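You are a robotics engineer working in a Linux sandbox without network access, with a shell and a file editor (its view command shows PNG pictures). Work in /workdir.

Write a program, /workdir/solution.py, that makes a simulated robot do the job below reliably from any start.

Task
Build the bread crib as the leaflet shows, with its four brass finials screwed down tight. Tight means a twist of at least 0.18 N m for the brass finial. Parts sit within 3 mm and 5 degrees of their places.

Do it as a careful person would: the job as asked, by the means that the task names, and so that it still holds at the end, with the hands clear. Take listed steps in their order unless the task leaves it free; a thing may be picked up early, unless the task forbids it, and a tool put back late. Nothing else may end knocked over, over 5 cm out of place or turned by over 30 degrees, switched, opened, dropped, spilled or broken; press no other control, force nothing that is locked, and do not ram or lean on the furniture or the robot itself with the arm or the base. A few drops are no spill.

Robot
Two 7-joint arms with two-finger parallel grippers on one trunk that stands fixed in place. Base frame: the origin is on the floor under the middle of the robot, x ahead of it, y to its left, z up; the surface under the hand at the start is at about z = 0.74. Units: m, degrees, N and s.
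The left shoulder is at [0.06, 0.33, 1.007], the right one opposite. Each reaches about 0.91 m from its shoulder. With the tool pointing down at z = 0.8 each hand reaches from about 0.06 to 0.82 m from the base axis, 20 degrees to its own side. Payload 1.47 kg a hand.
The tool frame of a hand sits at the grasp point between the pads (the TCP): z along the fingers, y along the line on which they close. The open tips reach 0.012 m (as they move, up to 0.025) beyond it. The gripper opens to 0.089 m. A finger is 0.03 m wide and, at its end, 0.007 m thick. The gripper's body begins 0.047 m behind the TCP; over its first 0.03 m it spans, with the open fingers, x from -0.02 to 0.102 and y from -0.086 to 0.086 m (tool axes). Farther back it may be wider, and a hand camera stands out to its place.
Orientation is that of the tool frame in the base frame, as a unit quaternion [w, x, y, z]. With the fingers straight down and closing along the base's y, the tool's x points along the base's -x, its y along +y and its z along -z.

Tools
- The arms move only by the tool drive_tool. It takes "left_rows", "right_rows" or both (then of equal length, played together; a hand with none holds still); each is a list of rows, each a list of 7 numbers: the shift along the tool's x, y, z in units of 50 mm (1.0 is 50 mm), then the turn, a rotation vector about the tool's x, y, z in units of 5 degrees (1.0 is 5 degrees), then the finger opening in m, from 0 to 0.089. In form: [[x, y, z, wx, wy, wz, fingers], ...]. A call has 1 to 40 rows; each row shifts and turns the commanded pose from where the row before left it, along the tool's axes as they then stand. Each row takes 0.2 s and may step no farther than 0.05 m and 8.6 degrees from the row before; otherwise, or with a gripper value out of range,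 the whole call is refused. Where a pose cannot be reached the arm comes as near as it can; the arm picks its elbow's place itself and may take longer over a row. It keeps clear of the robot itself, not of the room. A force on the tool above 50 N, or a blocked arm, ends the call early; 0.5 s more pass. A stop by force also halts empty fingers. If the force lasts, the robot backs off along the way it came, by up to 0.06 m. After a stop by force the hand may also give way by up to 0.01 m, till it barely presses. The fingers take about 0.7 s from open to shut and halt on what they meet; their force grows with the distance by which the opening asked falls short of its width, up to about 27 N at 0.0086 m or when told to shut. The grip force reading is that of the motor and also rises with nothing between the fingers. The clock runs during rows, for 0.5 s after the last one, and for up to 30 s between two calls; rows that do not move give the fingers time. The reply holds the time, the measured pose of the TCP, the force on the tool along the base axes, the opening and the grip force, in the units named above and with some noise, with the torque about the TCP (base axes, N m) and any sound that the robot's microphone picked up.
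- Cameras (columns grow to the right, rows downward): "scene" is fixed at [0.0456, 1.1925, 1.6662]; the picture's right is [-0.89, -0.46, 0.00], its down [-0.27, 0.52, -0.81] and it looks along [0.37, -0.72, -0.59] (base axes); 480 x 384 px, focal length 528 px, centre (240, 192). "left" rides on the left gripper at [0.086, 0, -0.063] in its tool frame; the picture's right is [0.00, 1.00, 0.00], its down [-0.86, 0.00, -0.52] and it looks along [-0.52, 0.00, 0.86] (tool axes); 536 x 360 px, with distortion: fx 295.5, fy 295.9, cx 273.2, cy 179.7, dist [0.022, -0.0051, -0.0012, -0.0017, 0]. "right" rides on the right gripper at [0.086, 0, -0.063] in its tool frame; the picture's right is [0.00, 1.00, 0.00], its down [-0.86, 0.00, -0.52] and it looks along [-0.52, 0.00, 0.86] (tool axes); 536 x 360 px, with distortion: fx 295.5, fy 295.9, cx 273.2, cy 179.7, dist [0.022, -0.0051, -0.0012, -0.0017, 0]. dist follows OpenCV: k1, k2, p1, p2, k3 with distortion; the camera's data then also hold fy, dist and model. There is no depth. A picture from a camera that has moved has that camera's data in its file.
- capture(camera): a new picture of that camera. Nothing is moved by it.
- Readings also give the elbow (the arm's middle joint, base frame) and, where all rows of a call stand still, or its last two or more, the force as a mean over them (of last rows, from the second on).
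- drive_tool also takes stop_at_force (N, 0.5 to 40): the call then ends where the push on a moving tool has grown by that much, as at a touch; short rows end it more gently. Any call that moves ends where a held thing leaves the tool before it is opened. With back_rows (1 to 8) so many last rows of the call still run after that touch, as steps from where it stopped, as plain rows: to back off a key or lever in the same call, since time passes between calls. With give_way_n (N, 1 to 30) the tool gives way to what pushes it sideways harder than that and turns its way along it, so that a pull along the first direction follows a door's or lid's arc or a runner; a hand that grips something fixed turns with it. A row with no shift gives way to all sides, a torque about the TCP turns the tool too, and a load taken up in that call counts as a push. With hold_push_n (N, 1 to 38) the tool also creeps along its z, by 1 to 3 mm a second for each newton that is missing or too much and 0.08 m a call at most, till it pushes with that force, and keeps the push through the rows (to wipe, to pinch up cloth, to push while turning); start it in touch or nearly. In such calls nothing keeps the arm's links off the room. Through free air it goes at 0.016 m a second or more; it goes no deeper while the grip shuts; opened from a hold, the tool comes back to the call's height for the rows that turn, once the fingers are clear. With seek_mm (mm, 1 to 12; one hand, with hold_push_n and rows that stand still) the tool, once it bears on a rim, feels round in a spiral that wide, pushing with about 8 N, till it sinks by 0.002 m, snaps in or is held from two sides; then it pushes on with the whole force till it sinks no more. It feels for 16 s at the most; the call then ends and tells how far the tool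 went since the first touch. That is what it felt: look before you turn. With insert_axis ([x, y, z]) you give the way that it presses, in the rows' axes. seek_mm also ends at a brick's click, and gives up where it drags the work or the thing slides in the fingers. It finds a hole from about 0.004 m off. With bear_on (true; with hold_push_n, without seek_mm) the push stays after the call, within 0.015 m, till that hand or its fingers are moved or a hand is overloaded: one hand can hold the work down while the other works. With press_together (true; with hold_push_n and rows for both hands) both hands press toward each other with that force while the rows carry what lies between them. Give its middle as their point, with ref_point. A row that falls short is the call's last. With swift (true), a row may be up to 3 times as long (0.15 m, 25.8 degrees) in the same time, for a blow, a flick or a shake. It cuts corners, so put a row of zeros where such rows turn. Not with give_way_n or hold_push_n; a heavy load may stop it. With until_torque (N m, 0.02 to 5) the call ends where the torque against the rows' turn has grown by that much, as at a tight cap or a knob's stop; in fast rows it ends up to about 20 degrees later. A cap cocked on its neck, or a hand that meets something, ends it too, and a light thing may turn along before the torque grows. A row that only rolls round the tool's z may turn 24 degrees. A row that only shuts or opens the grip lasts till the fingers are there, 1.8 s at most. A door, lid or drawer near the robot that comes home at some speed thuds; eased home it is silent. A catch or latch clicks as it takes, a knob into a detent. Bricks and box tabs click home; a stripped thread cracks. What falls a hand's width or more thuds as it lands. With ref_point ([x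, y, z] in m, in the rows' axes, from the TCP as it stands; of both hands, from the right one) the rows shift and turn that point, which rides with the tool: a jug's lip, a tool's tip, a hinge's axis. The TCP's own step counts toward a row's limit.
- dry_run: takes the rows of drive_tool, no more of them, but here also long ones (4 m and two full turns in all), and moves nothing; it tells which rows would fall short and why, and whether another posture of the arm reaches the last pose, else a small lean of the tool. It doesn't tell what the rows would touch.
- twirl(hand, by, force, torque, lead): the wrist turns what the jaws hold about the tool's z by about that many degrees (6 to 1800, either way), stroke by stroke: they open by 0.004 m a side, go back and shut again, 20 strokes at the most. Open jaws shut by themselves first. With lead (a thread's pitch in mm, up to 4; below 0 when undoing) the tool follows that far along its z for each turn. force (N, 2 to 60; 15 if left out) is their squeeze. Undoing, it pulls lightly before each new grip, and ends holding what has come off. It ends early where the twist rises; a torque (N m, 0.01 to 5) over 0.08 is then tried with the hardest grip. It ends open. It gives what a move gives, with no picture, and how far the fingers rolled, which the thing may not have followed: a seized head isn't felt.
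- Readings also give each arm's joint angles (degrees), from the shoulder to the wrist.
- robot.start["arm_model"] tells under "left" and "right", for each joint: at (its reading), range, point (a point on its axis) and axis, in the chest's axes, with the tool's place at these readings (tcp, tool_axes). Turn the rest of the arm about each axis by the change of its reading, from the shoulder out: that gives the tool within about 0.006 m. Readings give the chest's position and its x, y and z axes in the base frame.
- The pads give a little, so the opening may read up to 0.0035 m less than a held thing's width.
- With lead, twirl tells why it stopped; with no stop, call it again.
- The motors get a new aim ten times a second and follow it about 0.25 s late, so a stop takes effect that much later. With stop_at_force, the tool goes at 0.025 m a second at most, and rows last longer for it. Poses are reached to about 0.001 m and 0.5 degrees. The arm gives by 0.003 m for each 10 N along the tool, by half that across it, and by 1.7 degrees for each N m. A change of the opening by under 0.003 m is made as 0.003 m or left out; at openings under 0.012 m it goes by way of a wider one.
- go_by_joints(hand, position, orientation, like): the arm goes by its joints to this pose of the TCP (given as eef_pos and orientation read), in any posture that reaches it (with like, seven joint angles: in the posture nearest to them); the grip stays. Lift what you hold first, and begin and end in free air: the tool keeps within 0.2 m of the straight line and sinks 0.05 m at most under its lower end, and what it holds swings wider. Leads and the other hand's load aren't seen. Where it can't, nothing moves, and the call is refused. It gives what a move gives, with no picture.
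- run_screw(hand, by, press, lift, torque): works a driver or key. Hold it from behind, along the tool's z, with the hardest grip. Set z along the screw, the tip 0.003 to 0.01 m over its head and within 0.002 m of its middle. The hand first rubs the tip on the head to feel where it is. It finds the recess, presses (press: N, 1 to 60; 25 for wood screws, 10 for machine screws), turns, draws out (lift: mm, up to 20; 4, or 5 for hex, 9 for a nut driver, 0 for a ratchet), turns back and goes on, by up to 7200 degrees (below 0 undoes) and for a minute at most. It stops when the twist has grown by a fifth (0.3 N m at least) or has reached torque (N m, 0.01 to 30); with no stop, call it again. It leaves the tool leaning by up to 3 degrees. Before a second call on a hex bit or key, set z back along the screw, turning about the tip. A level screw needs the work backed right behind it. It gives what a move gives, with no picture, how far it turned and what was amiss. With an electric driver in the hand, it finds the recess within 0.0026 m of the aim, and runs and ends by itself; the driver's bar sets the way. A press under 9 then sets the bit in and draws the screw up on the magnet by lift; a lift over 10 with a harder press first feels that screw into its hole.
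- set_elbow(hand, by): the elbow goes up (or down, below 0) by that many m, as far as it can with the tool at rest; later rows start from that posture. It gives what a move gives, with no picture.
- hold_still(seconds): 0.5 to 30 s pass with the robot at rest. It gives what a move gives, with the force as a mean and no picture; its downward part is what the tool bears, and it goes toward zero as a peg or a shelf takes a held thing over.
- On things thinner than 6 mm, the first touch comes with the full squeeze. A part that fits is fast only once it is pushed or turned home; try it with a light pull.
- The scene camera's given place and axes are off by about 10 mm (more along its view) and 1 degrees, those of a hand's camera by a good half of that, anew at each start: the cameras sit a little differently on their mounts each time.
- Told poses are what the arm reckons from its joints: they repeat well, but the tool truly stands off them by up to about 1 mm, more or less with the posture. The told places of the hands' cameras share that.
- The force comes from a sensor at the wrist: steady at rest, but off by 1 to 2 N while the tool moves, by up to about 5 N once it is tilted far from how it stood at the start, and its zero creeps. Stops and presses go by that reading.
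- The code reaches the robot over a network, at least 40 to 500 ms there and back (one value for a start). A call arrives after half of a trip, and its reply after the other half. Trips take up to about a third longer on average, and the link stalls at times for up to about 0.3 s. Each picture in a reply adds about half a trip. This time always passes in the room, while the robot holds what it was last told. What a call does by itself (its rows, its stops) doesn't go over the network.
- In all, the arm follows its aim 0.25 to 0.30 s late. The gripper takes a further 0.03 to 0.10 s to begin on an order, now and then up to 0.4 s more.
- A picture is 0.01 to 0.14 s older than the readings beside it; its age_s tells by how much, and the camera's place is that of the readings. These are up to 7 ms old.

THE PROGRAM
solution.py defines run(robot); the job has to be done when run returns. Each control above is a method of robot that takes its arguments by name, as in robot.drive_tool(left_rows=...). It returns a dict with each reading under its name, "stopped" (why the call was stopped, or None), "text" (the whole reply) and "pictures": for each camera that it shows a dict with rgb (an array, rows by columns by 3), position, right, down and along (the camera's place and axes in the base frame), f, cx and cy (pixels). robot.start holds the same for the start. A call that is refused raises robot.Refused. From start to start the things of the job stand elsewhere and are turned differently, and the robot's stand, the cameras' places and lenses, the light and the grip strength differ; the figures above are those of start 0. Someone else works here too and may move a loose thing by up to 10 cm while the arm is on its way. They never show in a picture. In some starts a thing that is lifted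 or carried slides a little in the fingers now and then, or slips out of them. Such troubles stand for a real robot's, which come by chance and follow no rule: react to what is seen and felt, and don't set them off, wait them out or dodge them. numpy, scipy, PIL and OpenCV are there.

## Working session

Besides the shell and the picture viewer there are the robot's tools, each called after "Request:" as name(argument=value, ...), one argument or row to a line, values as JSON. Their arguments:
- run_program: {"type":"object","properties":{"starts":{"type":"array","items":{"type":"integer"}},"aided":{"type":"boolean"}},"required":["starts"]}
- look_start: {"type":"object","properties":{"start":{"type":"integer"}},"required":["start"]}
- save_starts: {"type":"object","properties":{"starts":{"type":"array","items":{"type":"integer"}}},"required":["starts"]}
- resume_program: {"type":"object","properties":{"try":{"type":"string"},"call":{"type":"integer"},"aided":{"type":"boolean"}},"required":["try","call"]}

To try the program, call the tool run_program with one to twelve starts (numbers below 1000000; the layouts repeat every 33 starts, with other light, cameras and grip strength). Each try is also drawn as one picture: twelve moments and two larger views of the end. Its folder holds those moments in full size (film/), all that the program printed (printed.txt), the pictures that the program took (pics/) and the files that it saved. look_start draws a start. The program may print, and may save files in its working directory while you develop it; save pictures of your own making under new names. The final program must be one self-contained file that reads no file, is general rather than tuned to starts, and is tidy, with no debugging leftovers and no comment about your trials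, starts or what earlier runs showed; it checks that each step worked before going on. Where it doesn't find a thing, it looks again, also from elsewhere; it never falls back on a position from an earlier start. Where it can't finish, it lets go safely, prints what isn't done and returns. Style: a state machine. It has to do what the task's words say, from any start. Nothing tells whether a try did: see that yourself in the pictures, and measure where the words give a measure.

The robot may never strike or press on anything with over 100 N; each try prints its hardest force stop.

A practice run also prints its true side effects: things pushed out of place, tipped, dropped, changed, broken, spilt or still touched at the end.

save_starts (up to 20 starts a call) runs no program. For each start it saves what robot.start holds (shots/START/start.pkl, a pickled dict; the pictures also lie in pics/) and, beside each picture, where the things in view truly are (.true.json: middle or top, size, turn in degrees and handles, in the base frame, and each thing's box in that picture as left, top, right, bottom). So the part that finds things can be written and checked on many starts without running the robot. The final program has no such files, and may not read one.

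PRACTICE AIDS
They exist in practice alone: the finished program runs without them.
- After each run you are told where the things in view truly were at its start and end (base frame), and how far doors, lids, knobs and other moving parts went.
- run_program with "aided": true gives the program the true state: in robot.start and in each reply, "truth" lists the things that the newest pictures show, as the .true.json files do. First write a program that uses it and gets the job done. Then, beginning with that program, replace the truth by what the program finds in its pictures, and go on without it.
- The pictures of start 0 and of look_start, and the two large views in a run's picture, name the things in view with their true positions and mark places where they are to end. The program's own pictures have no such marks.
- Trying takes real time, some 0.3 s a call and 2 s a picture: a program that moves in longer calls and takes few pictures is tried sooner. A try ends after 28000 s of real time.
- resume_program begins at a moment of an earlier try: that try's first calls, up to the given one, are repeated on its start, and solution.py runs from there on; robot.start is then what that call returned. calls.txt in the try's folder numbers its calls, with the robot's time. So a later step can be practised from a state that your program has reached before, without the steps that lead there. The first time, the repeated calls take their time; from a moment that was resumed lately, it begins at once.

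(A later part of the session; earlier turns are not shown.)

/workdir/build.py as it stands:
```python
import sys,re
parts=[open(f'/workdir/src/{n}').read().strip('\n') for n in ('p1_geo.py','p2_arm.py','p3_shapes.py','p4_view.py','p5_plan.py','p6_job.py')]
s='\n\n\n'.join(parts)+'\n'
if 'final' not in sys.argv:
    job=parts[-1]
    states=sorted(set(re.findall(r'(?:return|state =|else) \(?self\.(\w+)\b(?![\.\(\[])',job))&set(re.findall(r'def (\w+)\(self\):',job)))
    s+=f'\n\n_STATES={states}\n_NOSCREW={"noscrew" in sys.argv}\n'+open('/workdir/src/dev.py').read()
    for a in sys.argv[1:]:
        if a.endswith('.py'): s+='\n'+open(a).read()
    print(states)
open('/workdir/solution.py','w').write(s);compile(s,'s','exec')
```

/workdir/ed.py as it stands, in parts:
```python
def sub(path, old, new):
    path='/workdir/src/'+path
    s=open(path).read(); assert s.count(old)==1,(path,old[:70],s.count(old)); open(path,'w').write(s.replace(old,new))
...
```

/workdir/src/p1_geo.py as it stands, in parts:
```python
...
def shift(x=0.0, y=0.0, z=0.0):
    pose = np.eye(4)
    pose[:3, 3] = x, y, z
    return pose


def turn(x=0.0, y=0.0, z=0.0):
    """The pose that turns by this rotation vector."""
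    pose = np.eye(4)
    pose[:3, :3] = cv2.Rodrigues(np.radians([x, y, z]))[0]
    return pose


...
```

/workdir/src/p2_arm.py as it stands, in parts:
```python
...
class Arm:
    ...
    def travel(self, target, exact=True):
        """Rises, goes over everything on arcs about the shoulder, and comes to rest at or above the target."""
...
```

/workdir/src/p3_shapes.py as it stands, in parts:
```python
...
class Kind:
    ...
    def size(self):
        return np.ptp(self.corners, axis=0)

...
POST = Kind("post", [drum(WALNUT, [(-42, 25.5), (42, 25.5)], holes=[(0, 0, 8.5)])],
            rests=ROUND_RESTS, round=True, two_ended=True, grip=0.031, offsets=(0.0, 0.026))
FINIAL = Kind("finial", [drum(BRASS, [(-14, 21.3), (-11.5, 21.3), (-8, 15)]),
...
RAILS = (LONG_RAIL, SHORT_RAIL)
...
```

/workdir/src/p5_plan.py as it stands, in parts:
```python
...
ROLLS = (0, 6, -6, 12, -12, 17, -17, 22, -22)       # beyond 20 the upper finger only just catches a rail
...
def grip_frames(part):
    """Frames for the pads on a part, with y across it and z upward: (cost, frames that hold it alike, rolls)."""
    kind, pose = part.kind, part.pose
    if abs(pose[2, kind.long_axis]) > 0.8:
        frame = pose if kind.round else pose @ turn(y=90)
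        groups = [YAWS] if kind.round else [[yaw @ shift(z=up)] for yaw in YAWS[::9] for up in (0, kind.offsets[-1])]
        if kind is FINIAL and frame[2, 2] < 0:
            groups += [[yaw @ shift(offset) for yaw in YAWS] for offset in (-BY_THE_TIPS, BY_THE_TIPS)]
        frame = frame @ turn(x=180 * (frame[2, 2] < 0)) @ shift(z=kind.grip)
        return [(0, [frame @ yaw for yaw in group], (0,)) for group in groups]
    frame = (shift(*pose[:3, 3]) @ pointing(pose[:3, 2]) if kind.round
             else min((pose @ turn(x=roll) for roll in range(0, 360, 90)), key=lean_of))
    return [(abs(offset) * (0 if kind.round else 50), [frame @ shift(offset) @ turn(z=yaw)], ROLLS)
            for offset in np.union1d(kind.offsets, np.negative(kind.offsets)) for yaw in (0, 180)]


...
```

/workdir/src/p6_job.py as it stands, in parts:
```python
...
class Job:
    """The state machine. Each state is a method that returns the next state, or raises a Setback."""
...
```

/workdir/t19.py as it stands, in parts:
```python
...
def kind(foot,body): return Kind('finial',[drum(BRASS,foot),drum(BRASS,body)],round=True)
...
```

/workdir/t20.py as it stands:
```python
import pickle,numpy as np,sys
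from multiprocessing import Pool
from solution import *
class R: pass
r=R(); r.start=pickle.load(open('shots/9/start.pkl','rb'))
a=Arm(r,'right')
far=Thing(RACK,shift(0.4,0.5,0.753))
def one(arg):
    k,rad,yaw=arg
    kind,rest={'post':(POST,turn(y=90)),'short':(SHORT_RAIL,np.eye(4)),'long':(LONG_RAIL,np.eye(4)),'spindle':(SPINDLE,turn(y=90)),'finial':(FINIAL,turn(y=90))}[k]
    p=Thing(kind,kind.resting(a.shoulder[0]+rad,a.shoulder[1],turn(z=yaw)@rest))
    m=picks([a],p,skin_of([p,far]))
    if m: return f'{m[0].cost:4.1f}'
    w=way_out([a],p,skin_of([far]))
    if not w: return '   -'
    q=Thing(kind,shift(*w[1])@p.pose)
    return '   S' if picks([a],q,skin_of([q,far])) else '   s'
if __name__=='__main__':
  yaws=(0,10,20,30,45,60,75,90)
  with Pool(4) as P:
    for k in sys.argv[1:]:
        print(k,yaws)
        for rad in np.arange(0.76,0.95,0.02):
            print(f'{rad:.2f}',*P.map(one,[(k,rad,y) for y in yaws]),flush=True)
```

```bash
cd /workdir; python - <<'E'
from ed import *
sub('p3_shapes.py',"grip=0.031, offsets=(0.0, 0.026))","grip=0.031, offsets=(0.0, 0.026, 0.041))")
sub('p5_plan.py',"""    return [(abs(offset) * (0 if kind.round else 50), [frame @ shift(offset) @ turn(z=yaw)], ROLLS)
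            for offset in np.union1d(kind.offsets, np.negative(kind.offsets)) for yaw in (0, 180)]
""","""    very_end = kind.size[kind.long_axis] / 2 - 0.004        # a hold beyond this is a last resort
    return [(12 * (abs(offset) > very_end) if kind.round else 50 * abs(offset),
             [frame @ shift(offset) @ turn(z=yaw)], ROLLS)
            for offset in np.union1d(kind.offsets, np.negative(kind.offsets)) for yaw in (0, 180)]
""")
E
python build.py final; OMP_NUM_THREADS=1 python t20.py post; python build.py noscrew; sed -n 70,120p src/dev.py; ls hack*.py; cat hack1.py | head -40
```

```text
post (0, 10, 20, 30, 45, 60, 75, 90)
0.76  1.5  1.5  1.5  1.5  1.7  2.4  2.9  2.9
0.78  1.6  1.7  1.8  2.4  2.5  3.4  3.7  3.9
0.80  2.5  2.5  2.5  2.5  3.3  4.3  4.6 14.2
0.82  2.6  2.7  3.0  3.5  4.3  6.2 14.9    S
0.84  3.5  3.5  3.5  4.0  6.5 15.5    S    S
0.86  4.0  5.2  5.0  5.0 27.5    s    s    s
0.88  5.0  5.0  5.3 17.4    s    s    s    s
0.90 17.0 17.2    -    -    -    -    -    -
0.92    -    -    -    -    -    -    -    -
0.94    -    -    -    -    -    -    -    -
['align', 'approach', 'begin', 'carry', 'choose', 'engage', 'finish', 'grasp', 'insert', 'inspect', 'make_room', 'press', 'pull', 'recover', 'regrip', 'release', 'retry', 'screw', 'shove', 'survey', 'tighten', 'undo', 'unscrew']
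        if name == "survey":
            _log("    ", [(t.kind.name, *(t.pose[:2, 3] * 1000).round().astype(int).tolist(), round(lean_of(t.pose))) for t in self.things()])
        return nxt
    g.__name__ = name; setattr(Job, name, g)
for _n in _STATES: _wrap(_n)
if _NOSCREW:
    def engage(self):
        self.arm.part, self.seat.filled, self.seat.fast = None, True, True
        self.arm.drive([self.arm.aim @ turn(z=40)])
        self.arm.set_fingers(0.036); return self.choose
    Job.engage = engage
_run = run
def run(robot):
    _S.log = _S.log or open("log.txt", "w")
    t = _time.time()
    try: _run(_Recorder(robot))
    finally: print("real", round(_time.time() - t), "cpu", round(_time.process_time()), "sim", _S.t)
hack1.py
hack2.py
hack3.py
hack4.py
hack5.py
# data collection: a look after the grasp; lost parts are skipped
_grasp = Job.grasp
def grasp(self):
    nxt = _grasp(self); a = self.arm
    m = invert(a.pose) @ self.part.pose
    hold = self.move.hold.copy(); hold[[0, 2], 3] = m[[0, 2], 3]; a.part.pose = hold
    a.look(); return nxt
Job.grasp = grasp
IN_HAND = (0.002, 0.0005, 0.0002, 0.3, 1.0, 0.3)
def recover(self):
    a = self.arm
    if a.part and not a.holds(a.part.kind):
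        kind = a.part.kind; a.part = None
        _log("DROP", kind.name, a.pose[:3, 3] * 1000)
        a.set_fingers(0.05)
        p = a.pose[:3, 3]
        r, az = a.polar(a.pose)[:2]
        for arm in (a, [b for b in self.arms if b is not a][0]):
            for tw, out in [(-140, 0), (-70, 12), (0, 35), (70, 12), (140, 0)]:
                tool = arm.at(*arm.polar(shift(*p))[:2], 1.02, tw, outward=out)
                eye, ray = apply(tool, (0.086, 0, -0.063)), tool[:3, :3] @ (-0.4, 0, 0.916)
                seen = eye + ray * (TABLE_Z + 0.03 - eye[2]) / ray[2]
                tool = shift(*(p - seen)[:2]) @ tool
                if abs(arm.polar(tool)[1]) < 60:
                    self.take_turn(arm).travel(tool); arm.look()
        host, seat = self.move.goal
        if host is not self.crib: seat = self.open_seats(kind)[0][1]
        self.seats.remove(seat) if kind is not FINIAL or len([s for s in self.seats if s.kind is FINIAL]) > 1 else None
        _S.drops = getattr(_S, "drops", 0) + 1
        return self.choose if _S.drops < 5 else self.finish
    self.setbacks += 4
    if not a.part: a.set_fingers(min(a.width + 0.012, OPEN))
    return self.choose if a.part else self.survey
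Job.recover = recover
_carry = Job.carry
```

Request:
resume_program(
  try="035_start207",
  call=211,
)

```text
start 207: the program ran to its end; ended at 2353 s after 862 calls; force stops 0; side effects: none; picture: runs/036_start207/film.png
truly, at the start (base frame, m): crib base middle [0.546, 0.068, 0.807], turned -18.0 degrees; ash spindle middle [0.614, 0.349, 0.804], turned -90.0 degrees; ash spindle middle [0.614, 0.303, 0.804], turned -90.0 degrees; ash spindle middle [0.614, 0.257, 0.804], turned -90.0 degrees; ash spindle middle [0.614, 0.211, 0.804], turned -90.0 degrees; ash spindle middle [0.666, 0.349, 0.804], turned -90.0 degrees; ash spindle middle [0.666, 0.303, 0.804], turned -90.0 degrees; ash spindle middle [0.666, 0.257, 0.804], turned -90.0 degrees; ash spindle middle [0.666, 0.211, 0.804], turned -90.0 degrees; turned post middle [0.603, -0.372, 0.782], turned -54.0 degrees; turned post middle [0.565, -0.274, 0.782], turned 111.0 degrees; turned post middle [0.621, -0.264, 0.782], turned 20.0 degrees; turned post middle [0.896, -0.321, 0.782], turned -159.0 degrees; long rail middle [0.749, 0.133, 0.748], turned -91.0 degrees; short rail middle [0.774, -0.205, 0.748], turned 90.0 degrees; long rail middle [0.827, 0.11, 0.748], turned -100.0 degrees
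truly, at the end (base frame, m): crib base middle [0.546, 0.068, 0.807], turned -18.0 degrees; ash spindle middle [0.611, 0.101, 0.804], turned -144.0 degrees; ash spindle middle [0.53, 0.018, 0.804], turned -137.0 degrees; ash spindle middle [0.562, 0.117, 0.804], turned -78.0 degrees; ash spindle middle [0.447, 0.099, 0.804], turned 141.0 degrees; ash spindle middle [0.58, 0.002, 0.804], turned 153.0 degrees; ash spindle middle [0.645, 0.037, 0.804], turned -157.0 degrees; ash spindle middle [0.481, 0.034, 0.804], turned 101.0 degrees; ash spindle middle [0.512, 0.133, 0.804], turned -68.0 degrees; turned post middle [0.463, 0.148, 0.806], turned 56.0 degrees; turned post middle [0.432, 0.05, 0.806], turned -135.0 degrees; turned post middle [0.63, -0.013, 0.806], turned -39.0 degrees; turned post middle [0.96, -0.339, 0.753], turned -102.0 degrees; long rail middle [0.749, 0.133, 0.748], turned -91.0 degrees; short rail middle [0.774, -0.205, 0.748], turned 90.0 degrees; long rail middle [0.827, 0.11, 0.748], turned -100.0 degrees
survey: the base does not fit its pictures
survey: the base does not fit its pictures
survey: the base does not fit its pictures
survey: the base does not fit its pictures
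survey: the base does not fit its pictures
survey: the base does not fit its pictures
survey: the base does not fit its pictures
survey: the base does not fit its pictures
survey: the base does not fit its pictures
survey: the base does not fit its pictures
survey: the base does not fit its pictures
survey: the base does not fit its pictures
survey: the base does not fit its pictures
survey: the base does not fit its pictures
survey: the base does not fit its pictures
survey: the base does not fit its pictures
survey: the base does not fit its pictures
Not done: 8 x spindle not seen in its place, 4 x post not seen in its place, 2 x long rail not seen in its place, 2 x short rail not seen in its place, 4 x finial not seen in its place
real 1246 cpu 70 sim 2353.4
```

```bash
cd /workdir; grep -m3 "fit  base" runs/036_start207/log.txt; for d in runs/02[5-9]_* runs/03[0-4]_*; do [ -f $d/log.txt ] && grep -m1 "fit  base" $d/log.txt | awk '{print $5}'; done | sort | tr '\n' ' '; echo; cat hack5.py; cat hack4.py | head -30
```

```text
[50 654]     fit  base 0.40 [-2.3 -1.3  0.2] [-0.  -0.1  0.4]
[103 762]     fit  base 0.42 [-2.3 -1.2  0.2] [-0.  -0.1  0.5]
[155 869]     fit  base 0.41 [-2.2  1.7  0.1] [ 0.  -0.1  0.5]
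0.82 0.87 0.87 0.88 0.88 0.88 0.88 0.88 0.88 0.88 0.89 0.90 0.90 0.90 0.90 0.91 0.91 0.91 0.91 0.91 0.91 0.91 0.91 0.92 0.92 0.92 0.92 0.92 0.92 0.92 0.92 0.92 0.92 0.92 0.92 0.92 0.92 0.93 0.93 0.93 0.93 0.93 0.93 0.93 0.93 0.93 0.93 0.93 0.94 0.94 0.94 0.94 0.94 0.94 0.94 0.94 0.94 0.94 0.94 0.95 0.95 0.95 0.95 0.95 0.96 0.96 
# practice: lets the first long and the first short rail fall askew on the free table
MAX_SETBACKS = 8
_carry = Job.carry
_S.dropped = set()
def carry(self):
    arm = self.arm; kind = arm.part.kind
    if kind not in RAILS or kind in _S.dropped or not self.surveyed or abs(arm.part.pose[2, 2]) < 0.98: return _carry(self)
    _S.dropped.add(kind)
    move = put(arm, arm.part.pose, self.spare_seats(kind, np.eye(4)), skin_of(self.things()))
    arm.travel(move.tool)
    g = np.random.default_rng(int(abs(self.crib.pose[0, 3]) * 1e5) + len(_S.dropped))
    tools = [shift(z=0.05) @ arm.aim @ turn(x=s * g.uniform(70, 95)) for s in (1, -1)]
    back = arm.aim; tool = max(tools, key=arm.slack)
    arm.drive([tool]); arm.set_fingers(0.05); arm.drive([tool @ shift(z=-0.04)])
    _log("DROP", kind.name, arm.pose[:3, 3] * 1000); arm.drive([tool, back]); arm.set_fingers(0)
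    raise Setback("let fall")
Job.carry = carry
def inspect(self): return self.finish
Job.inspect = inspect
_next = Job.next_seat
def next_seat(self):
    s = _next(self); return None if s and s.kind is FINIAL else s
Job.next_seat = next_seat
# practice: a rail gripped one hole off, a thread that does not catch, a finial let fall into the crib
MAX_SETBACKS = 24
_carry, _engage, _grasp = Job.carry, Job.engage, Job.grasp
def _dice(self):
    if not hasattr(_S, "g"):
        _S.g = np.random.default_rng(int(abs(self.crib.pose[0, 3]) * 1e5)); _S.k = int(_S.g.integers(17, 20)); _S.todo = {"rail", "thread", "drop"}
    return sum(s.filled for s in self.seats)
def grasp(self):
    n, arm = _dice(self), self.arm
    if self.part.kind is LONG_RAIL and "rail" in _S.todo and self.move.cost < 1.5:
        _S.todo.discard("rail"); d = 0.052 * _S.g.choice([-1, 1]); _log("HACK rail", d)
        arm.drive([shift(*self.part.pose[:3, 0] * d * s) @ arm.aim for s in np.linspace(0.1, 1, 10)], stop_at_force=4)
        self.part.pose = self.part.pose @ shift(d)
    return _grasp(self)
def engage(self):
    if "thread" in _S.todo:
        _S.todo.discard("thread"); _log("HACK thread"); self.arm.drive(2 * [shift(z=0.004) @ self.arm.aim])
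    return _engage(self)
def carry(self):
    n, arm = _dice(self), self.arm
    if self.surveyed and n == _S.k and "drop" in _S.todo and arm.part.kind is FINIAL:
        _S.todo.discard("drop")
        p = apply(self.crib.pose, (_S.g.uniform(-0.06, 0.06), _S.g.uniform(-0.015, 0.015), 0.13))
        arm.travel(arm.at(*arm.polar(shift(*p))[:3]), exact=False); arm.set_fingers(arm.width + 0.008)
        _log("DROP", "finial", p * 1000); arm.set_fingers(0)
        raise Setback("let fall")
    return _carry(self)
Job.carry, Job.engage, Job.grasp = carry, engage, grasp
```

```bash
cd /workdir; cat > hack6.py <<'E'
# practice: resumes with the uprights taken as seated, and stops after the posts
MAX_SETBACKS = 3
_begin = Job.begin
def begin(self):
    for s in self.seats[:12]: s.filled = True
    self.arms[1].travel(self.arms[1].aim, exact=False)
    return _begin(self)
Job.begin = begin
def inspect(self): return self.finish
Job.inspect = inspect
_next = Job.next_seat
def next_seat(self):
    s = _next(self); return None if s and s.kind in RAILS else s
Job.next_seat = next_seat
E
python build.py noscrew hack6.py
```

```text
['align', 'approach', 'begin', 'carry', 'choose', 'engage', 'finish', 'grasp', 'insert', 'inspect', 'make_room', 'press', 'pull', 'recover', 'regrip', 'release', 'retry', 'screw', 'shove', 'survey', 'tighten', 'undo', 'unscrew']
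```

Request:
resume_program(
  try="035_start207",
  call=211,
)

```text
start 207: the program ran to its end; ended at 1014 s after 165 calls; force stops 0; side effects: none; picture: runs/037_start207/film.png
truly, at the start (base frame, m): crib base middle [0.546, 0.068, 0.807], turned -18.0 degrees; ash spindle middle [0.614, 0.349, 0.804], turned -90.0 degrees; ash spindle middle [0.614, 0.303, 0.804], turned -90.0 degrees; ash spindle middle [0.614, 0.257, 0.804], turned -90.0 degrees; ash spindle middle [0.614, 0.211, 0.804], turned -90.0 degrees; ash spindle middle [0.666, 0.349, 0.804], turned -90.0 degrees; ash spindle middle [0.666, 0.303, 0.804], turned -90.0 degrees; ash spindle middle [0.666, 0.257, 0.804], turned -90.0 degrees; ash spindle middle [0.666, 0.211, 0.804], turned -90.0 degrees; turned post middle [0.603, -0.372, 0.782], turned -54.0 degrees; turned post middle [0.565, -0.274, 0.782], turned 111.0 degrees; turned post middle [0.621, -0.264, 0.782], turned 20.0 degrees; turned post middle [0.896, -0.321, 0.782], turned -159.0 degrees; long rail middle [0.749, 0.133, 0.748], turned -91.0 degrees; short rail middle [0.774, -0.205, 0.748], turned 90.0 degrees; long rail middle [0.827, 0.11, 0.748], turned -100.0 degrees
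truly, at the end (base frame, m): crib base middle [0.546, 0.068, 0.807], turned -18.0 degrees; ash spindle middle [0.611, 0.102, 0.804], turned -144.0 degrees; ash spindle middle [0.531, 0.018, 0.804], turned -137.0 degrees; ash spindle middle [0.562, 0.117, 0.804], turned -78.0 degrees; ash spindle middle [0.447, 0.099, 0.804], turned 141.0 degrees; ash spindle middle [0.58, 0.003, 0.804], turned 153.0 degrees; ash spindle middle [0.645, 0.037, 0.804], turned -157.0 degrees; ash spindle middle [0.481, 0.034, 0.804], turned 101.0 degrees; ash spindle middle [0.512, 0.133, 0.804], turned -68.0 degrees; turned post middle [0.463, 0.148, 0.806], turned 56.0 degrees; turned post middle [0.432, 0.05, 0.806], turned -135.0 degrees; turned post middle [0.63, -0.013, 0.806], turned -39.0 degrees; turned post middle [0.662, 0.086, 0.806], turned 96.0 degrees; long rail middle [0.749, 0.133, 0.748], turned -91.0 degrees; short rail middle [0.774, -0.205, 0.748], turned 90.0 degrees; long rail middle [0.827, 0.11, 0.748], turned -100.0 degrees
carry: stopped in row 7 (right hand): the held thing left the tool; the commanded pose is now the measured one
Not done: 2 x long rail not seen in its place, 2 x short rail not seen in its place, 4 x finial not seen in its place
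real 478 cpu 118 sim 1014.1
```

```bash
cd /workdir; grep -v "fit  \(spindle\|long\|short\|finial\)" runs/037_start207/log.txt | cut -c1-200 | head -90
```

```text
[1 556] begin left w 0.0316
[2 558] survey right w 0.0884
[50 655]     fit  base 0.76 [-2.3  1.7  0.4] [-0.  -0.   0.5]
[61 696]     fit  post 0.84 [ 0.  -0.  -0.1] [-0. -0. -0.]
[61 696]     fit  post 0.84 [0.2 0.  0. ] [-0.  0.  0.]
[61 696]     identify post 0.92 [ 965. -339.  749.] -> [ 959.5 -337.3  752.7] lean 90 yaw 168
[61 696]     identify post 0.24 [ 917. -330.  785.] -> [ 918.3 -326.4  786. ] lean 15 yaw 156
[61 696]      [('base', 546, 68, 0), ('leaflet', 962, 33, 0), ('rack', 639, 281, 0), ('long rail', 827, 110, 0), ('long rail', 749, 133, 0), ('short rail', 821, -120, 0), ('short rail', 774, -205, 0),
[61 696]     -> right post cost 17.2 open 0.045 [ 911. -326.  769.] [-12.7  -9.9  43.9] None cpu 38
[63 735]     fit  post 0.85 [-0.   0.3  0. ] [-0.  -0.  -0.1]
[64 743]     lower False h 0.8 e [0.2 0.3 0.8] [-0.1  0.1  0.1] F [0.3, -1.5, 0.9] J [-16, 25]
[66 744]     fit held post 0.28 [0.4 0.2 0. ] [ 0.   0.1 -0.2]
[66 744] carry right w 0.0260
[67 747] !! carry Setback('stopped in row 7 (right hand): the held thing left the tool; the commanded pose is now the measured one')
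[67 747] recover right w 0.0000
[69 749] survey right w 0.0121
[95 794]     fit  base 0.89 [-0.   0.1  0. ] [ 0.  -0.  -0.1]
[108 832]     fit  post 0.91 [ 0.1 -0.  -0.2] [ 0. -0. -0.]
[108 832]     fit  post 0.91 [0.3 0.  0.1] [ 0.  -0.   0.1]
[108 832]     identify post 0.99 [ 902. -321.  752.] -> [ 900.6 -322.   752.7] lean 90 yaw 172
[108 832]     identify post 0.24 [ 860. -330.  794.] -> [ 863.1 -330.1  782.6] lean 24 yaw -116
[108 832]      [('base', 546, 68, 0), ('leaflet', 961, 33, 0), ('rack', 640, 280, 0), ('long rail', 827, 110, 0), ('long rail', 748, 133, 0), ('short rail', 820, -120, 0), ('short rail', 774, -204, 0)
[108 832]     -> right post cost 3.5 open 0.045 [ 868. -318.  770.] [-8.5 -4.4 29.7] None cpu 34
[110 870]     fit  post 0.91 [-0.8  0.1  0. ] [-0. -0. -0.]
[111 878]     lower False h 1.0 e [ 0.8 -0.3  1. ] [ 0.   0.  -0.1] F [0.3, -1.0, 0.5] J [-3, 14]
[113 879]     fit held post 0.60 [-0.1 -0.3  0.1] [-0.   0.3  0.2]
[113 879] carry right w 0.0260
[114 887]     -> right post cost 11.7 open 0.045 [398. 257. 771.] [-15.3  -7.8  28.6] SPARE cpu 0
[115 887]     fit held post 0.76 [ 0.1 -0.2  0.3] [-0.  -0.2  0.1]
[116 895]     lower False h 10.2 e [ 0.4 -0.4  0.2] [-0.2  0.1  0.2] F [0.3, -1.4, -0.4] J [0, 49]
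[117 895]     fit held post 0.79 [ 0.   0.3 -0.5] [ 0.  -0.  -0.1]
[118 899]     lower True h 0.3 e [0.7 0.  0. ] [ 0.2 -0.3  0.1] F [0.3, -1.8, 0.2] J [-2, 51]
[118 899] release right w 0.0257
[121 902]     fit  post 0.86 [1.9 0.6 0. ] [-0.   0.  -0.1]
[121 902]     -> left post cost 3.6 open 0.045 [445. 304. 770.] [ 48.9 -22.6 -19.7] None cpu 6
[125 922]     fit  post 1.00 [ 1.2 -0.3  0. ] [-0.  0. -0.]
[126 931]     lower False h 1.6 e [-0.6 -0.5  1.6] [ 0.1 -0.1 -0. ] F [0.0, 0.3, -0.2] J [-8, 22]
[128 932]     fit held post 0.37 [-0.6 -0.   0.1] [ 0.  -0.9  0.1]
[128 932] carry left w 0.0257
[129 940]     -> left post cost 4.8 open 0.045 [663. 105. 838.] [-77.2 -59.4  13.7] crib cpu 0
[130 940]     fit held post 0.64 [ 0.1 -0.2 -0.3] [-0.  -0.2  0. ]
[130 940]     fit  base 0.88 [ 0.6  0.7 -0. ] [ 0. -0. -0.]
[131 943]     lower False h 120.4 e [ 0.7  0.  -0.6] [ 0.2 -0.   0.1] F [0.1, 0.3, -0.3] J [11, -116]
[132 943]     fit held post 0.74 [-0.   0.1  0.5] [ 0.   0.1 -0. ]
[132 943]     fit  base 0.87 [-0.  -0.1 -0. ] [ 0. -0.  0.]
[134 953]     lower True h -0.3 e [ 0.6 -0.3  0. ] [-0.1  0.1  0.2] F [-1.0, -0.8, 0.6] J [12, -125]
[134 953] release left w 0.0257
[137 956]     fit  base 0.88 [ 0.2 -0.1 -0. ] [ 0.  -0.   0.1]
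[137 956]     fit  post 0.50 [0.5 0.8 0. ] [0.  0.  0.4]
[137 956] survey left w 0.0456
[163 1004]     fit  base 0.89 [-0.6 -0.5  0.1] [ 0. -0.  0.]
[163 1004]      [('base', 546, 68, 0), ('leaflet', 962, 32, 0), ('rack', 639, 281, 0), ('long rail', 827, 110, 0), ('long rail', 748, 133, 0), ('short rail', 821, -120, 0), ('short rail', 774, -204, 0
[163 1004] finish right w 0.0456
```

```bash
cd /workdir; cp hack6.py hack7.py; echo "POST.offsets = (0.041,)" >> hack7.py; python build.py noscrew hack7.py; sed -n 1,3p runs/037_start207/calls.txt; grep -n " 74[4-9]\.[0-9] s" runs/037_start207/calls.txt
```

```text
['align', 'approach', 'begin', 'carry', 'choose', 'engage', 'finish', 'grasp', 'insert', 'inspect', 'make_room', 'press', 'pull', 'recover', 'regrip', 'release', 'retry', 'screw', 'shove', 'survey', 'tighten', 'undo', 'unscrew']
1 8.1 s drive_tool
2 15.9 s drive_tool
3 16.0 s capture
276:276 744.3 s drive_tool
277:277 744.3 s capture
278:278 746.8 s drive_tool
279:279 747.6 s drive_tool
280:280 748.6 s drive_tool
```

Request:
resume_program(
  try="037_start207",
  call=280,
)

```text
start 207: the program ran to its end; ended at 1029 s after 108 calls; force stops 0; side effects: none; picture: runs/038_start207/film.png
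truly, at the start (base frame, m): crib base middle [0.546, 0.068, 0.807], turned -18.0 degrees; ash spindle middle [0.614, 0.349, 0.804], turned -90.0 degrees; ash spindle middle [0.614, 0.303, 0.804], turned -90.0 degrees; ash spindle middle [0.614, 0.257, 0.804], turned -90.0 degrees; ash spindle middle [0.614, 0.211, 0.804], turned -90.0 degrees; ash spindle middle [0.666, 0.349, 0.804], turned -90.0 degrees; ash spindle middle [0.666, 0.303, 0.804], turned -90.0 degrees; ash spindle middle [0.666, 0.257, 0.804], turned -90.0 degrees; ash spindle middle [0.666, 0.211, 0.804], turned -90.0 degrees; turned post middle [0.603, -0.372, 0.782], turned -54.0 degrees; turned post middle [0.565, -0.274, 0.782], turned 111.0 degrees; turned post middle [0.621, -0.264, 0.782], turned 20.0 degrees; turned post middle [0.896, -0.321, 0.782], turned -159.0 degrees; long rail middle [0.749, 0.133, 0.748], turned -91.0 degrees; short rail middle [0.774, -0.205, 0.748], turned 90.0 degrees; long rail middle [0.827, 0.11, 0.748], turned -100.0 degrees
truly, at the end (base frame, m): crib base middle [0.546, 0.068, 0.807], turned -18.0 degrees; ash spindle middle [0.611, 0.101, 0.804], turned -144.0 degrees; ash spindle middle [0.53, 0.018, 0.804], turned -137.0 degrees; ash spindle middle [0.562, 0.117, 0.804], turned -78.0 degrees; ash spindle middle [0.447, 0.099, 0.804], turned 141.0 degrees; ash spindle middle [0.58, 0.002, 0.804], turned 153.0 degrees; ash spindle middle [0.645, 0.036, 0.804], turned -157.0 degrees; ash spindle middle [0.481, 0.034, 0.804], turned 99.0 degrees; ash spindle middle [0.512, 0.133, 0.804], turned -68.0 degrees; turned post middle [0.463, 0.148, 0.806], turned 56.0 degrees; turned post middle [0.432, 0.05, 0.806], turned -135.0 degrees; turned post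 middle [0.63, -0.013, 0.806], turned -39.0 degrees; turned post middle [0.662, 0.086, 0.806], turned 23.0 degrees; long rail middle [0.749, 0.133, 0.748], turned -91.0 degrees; short rail middle [0.774, -0.205, 0.748], turned 90.0 degrees; long rail middle [0.827, 0.11, 0.748], turned -100.0 degrees
Not done: 2 x long rail not seen in its place, 2 x short rail not seen in its place, 4 x finial not seen in its place
real 274 cpu 55 sim 1029.0
```

```bash
cd /workdir; grep -v "fit  \(spindle\|long\|short\|finial\)" runs/038_start207/log.txt | cut -c1-160 | head -70
```

```text
[1 754]     drive_tool None ['heard: thud'] {'heard': 'thud'}
[1 754] begin left w 0.0887
[3 757] survey right w 0.0887
[51 854]     fit  base 0.75 [-2.3 -1.3  0.3] [-0.  -0.1  0.5]
[63 894]     fit  post 0.91 [ 0.   0.1 -0.1] [-0.   0.   0.1]
[63 894]     fit  post 0.90 [0.2 0.1 0.1] [ 0.   0.  -0.1]
[63 894]     identify post 0.98 [314.  -9. 749.] -> [313.  -11.  752.7] lean 90 yaw 86
[63 894]     identify post 0.04 [299. -21. 806.] -> [293.6 -19.3 804.5] lean 22 yaw 148
[63 894]      [('base', 546, 68, 0), ('leaflet', 962, 33, 0), ('rack', 640, 281, 0), ('long rail', 827, 110, 0), ('long rail', 749, 133, 0), ('short rail', 821,
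[63 894]     -> left post cost 15.6 open 0.045 [309. -58. 770.] [-37.   18.1 -24. ] None cpu 27
[67 940]     fit  post 0.87 [0.5 1.  0. ] [-0.  -0.   0.2]
[68 948]     lower False h 1.0 e [-0.3 -1.   1. ] [-0.2 -0.  -0.1] F [0.1, 0.6, -0.3] J [23, -12]
[70 950]     fit held post 0.31 [-1.3  0.1  0. ] [ 0.  -0.8  0.1]
[70 950] carry left w 0.0257
[71 955]     -> left post cost 4.8 open 0.045 [663. 105. 854.] [-77.1 -59.2  13.8] crib cpu 0
[72 955]     fit held post 0.89 [ 0.1  0.  -0. ] [ 0.1 -0.1 -0. ]
[72 955]     fit  base 0.88 [0.2 0.5 0. ] [ 0.  -0.  -0.1]
[73 958]     lower False h 120.6 e [ 0.5  0.  -0.4] [-0.1 -0.2 -0.1] F [0.2, 0.4, -0.5] J [28, -111]
[74 958]     fit held post 0.79 [ 0.  -0.2  0.7] [0.  0.2 0. ]
[74 958]     fit  base 0.86 [ 0.1 -0.1  0. ] [-0. -0.  0.]
[75 967]     lower True h 0.6 e [ 0.6 -0.4  0. ] [-0.4 -0.1 -0.1] F [-0.3, 0.4, 0.1] J [28, -120]
[75 967] release left w 0.0257
[78 970]     fit  base 0.86 [ 0.2 -0.1  0. ] [-0. -0. -0.]
[78 970]     fit  post 0.62 [0.6 0.8 0. ] [-0.  -0.  -0.1]
[78 970] survey left w 0.0456
[107 1020]     fit  base 0.89 [-0.4 -0.4  0. ] [-0. -0.  0.]
[107 1020]      [('base', 546, 68, 0), ('leaflet', 962, 34, 0), ('rack', 639, 281, 0), ('long rail', 827, 110, 0), ('long rail', 749, 133, 0), ('short rail', 82
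[107 1020] finish right w 0.0887
```

```bash
cd /workdir; python build.py; cat lg2.py | head -30; cat fin.py | head -30
```

```text
['align', 'approach', 'begin', 'carry', 'choose', 'engage', 'finish', 'grasp', 'insert', 'inspect', 'make_room', 'press', 'pull', 'recover', 'regrip', 'release', 'retry', 'screw', 'shove', 'survey', 'tighten', 'undo', 'unscrew']
import sys,re
# the story of each setback
for run in sys.argv[1:]:
    print('==',run);out=[]
    for l in open(f'runs/{run}/log.txt'):
        m=re.match(r'\[(\d+) (\d+)\] +(.*)',l.rstrip())
        if not m: continue
        n,t,b=m.groups();b=re.sub(r'\s+',' ',b).replace('[ ','[').replace(' ]',']').replace('. ',' ').replace('.]',']')
        if b.startswith('DROP'): out.append(f'\n{n} '+b)
        elif b.startswith('!!') and 'let fall' not in b: out.append(f'\n{n} '+b.replace('Setback','')[:95])
        elif b.startswith('identify'): out.append(f'|{n} id'+re.sub(r'\[.*\] -> ','',b[8:]))
        elif b.startswith('->') and 'SPARE' in b: out.append(f'|{n} spare '+b.split()[2][:5])
        elif b.startswith('->') and ' None ' in b and float(re.search(r'cost (\S+)',b)[1])>3: out.append(f'|{n} pick '+b.split()[2][:5]+re.search(r'cost( \S+)',b)[1])
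        elif b.startswith('drive_tool') and 'seek' not in b and 'sank' in b: out.append('|seek')
        elif b.startswith(('unscrew','pull')): out.append('|'+b.split()[0])
    print(' '.join(out).strip())
import re,glob,sys
for run in sorted(glob.glob(f'runs/{sys.argv[1]}_*')):
    L=open(run+'/log.txt').read().split('\n');out=[]
    for i,l in enumerate(L):
        if re.search(r'\] screw ',l):
            pre=[x for x in L[i-4:i] if 'lower True' in x]
            hs=[re.search(r'h (\S+)',x)[1] for x in pre]
            j=i+1;n=0;F=[]
            while 'stroke' in L[j]:
                F.append([float(v) for v in re.search(r'stroke \d+ \[(.*?)\]',L[j])[1].split(',')]);last=L[j];j+=1
            row=re.search(r'in row (\d+)',last)
            nb=next((x for x in L[j:] if 'fit  base' in x),'')
            m=re.search(r'base \S+ \[(.*?)\] \[(.*?)\]',nb)
            out.append(f"h{'>'.join(hs)} n{len(F)-1+int(row[1] if row else 0)/12:.1f} F{sum((f[0]**2+f[1]**2)**.5 for f in F)/len(F):.1f} r{m[2].split()[2] if m else ''}")
    print(run[-2:],' | '.join(out))
```

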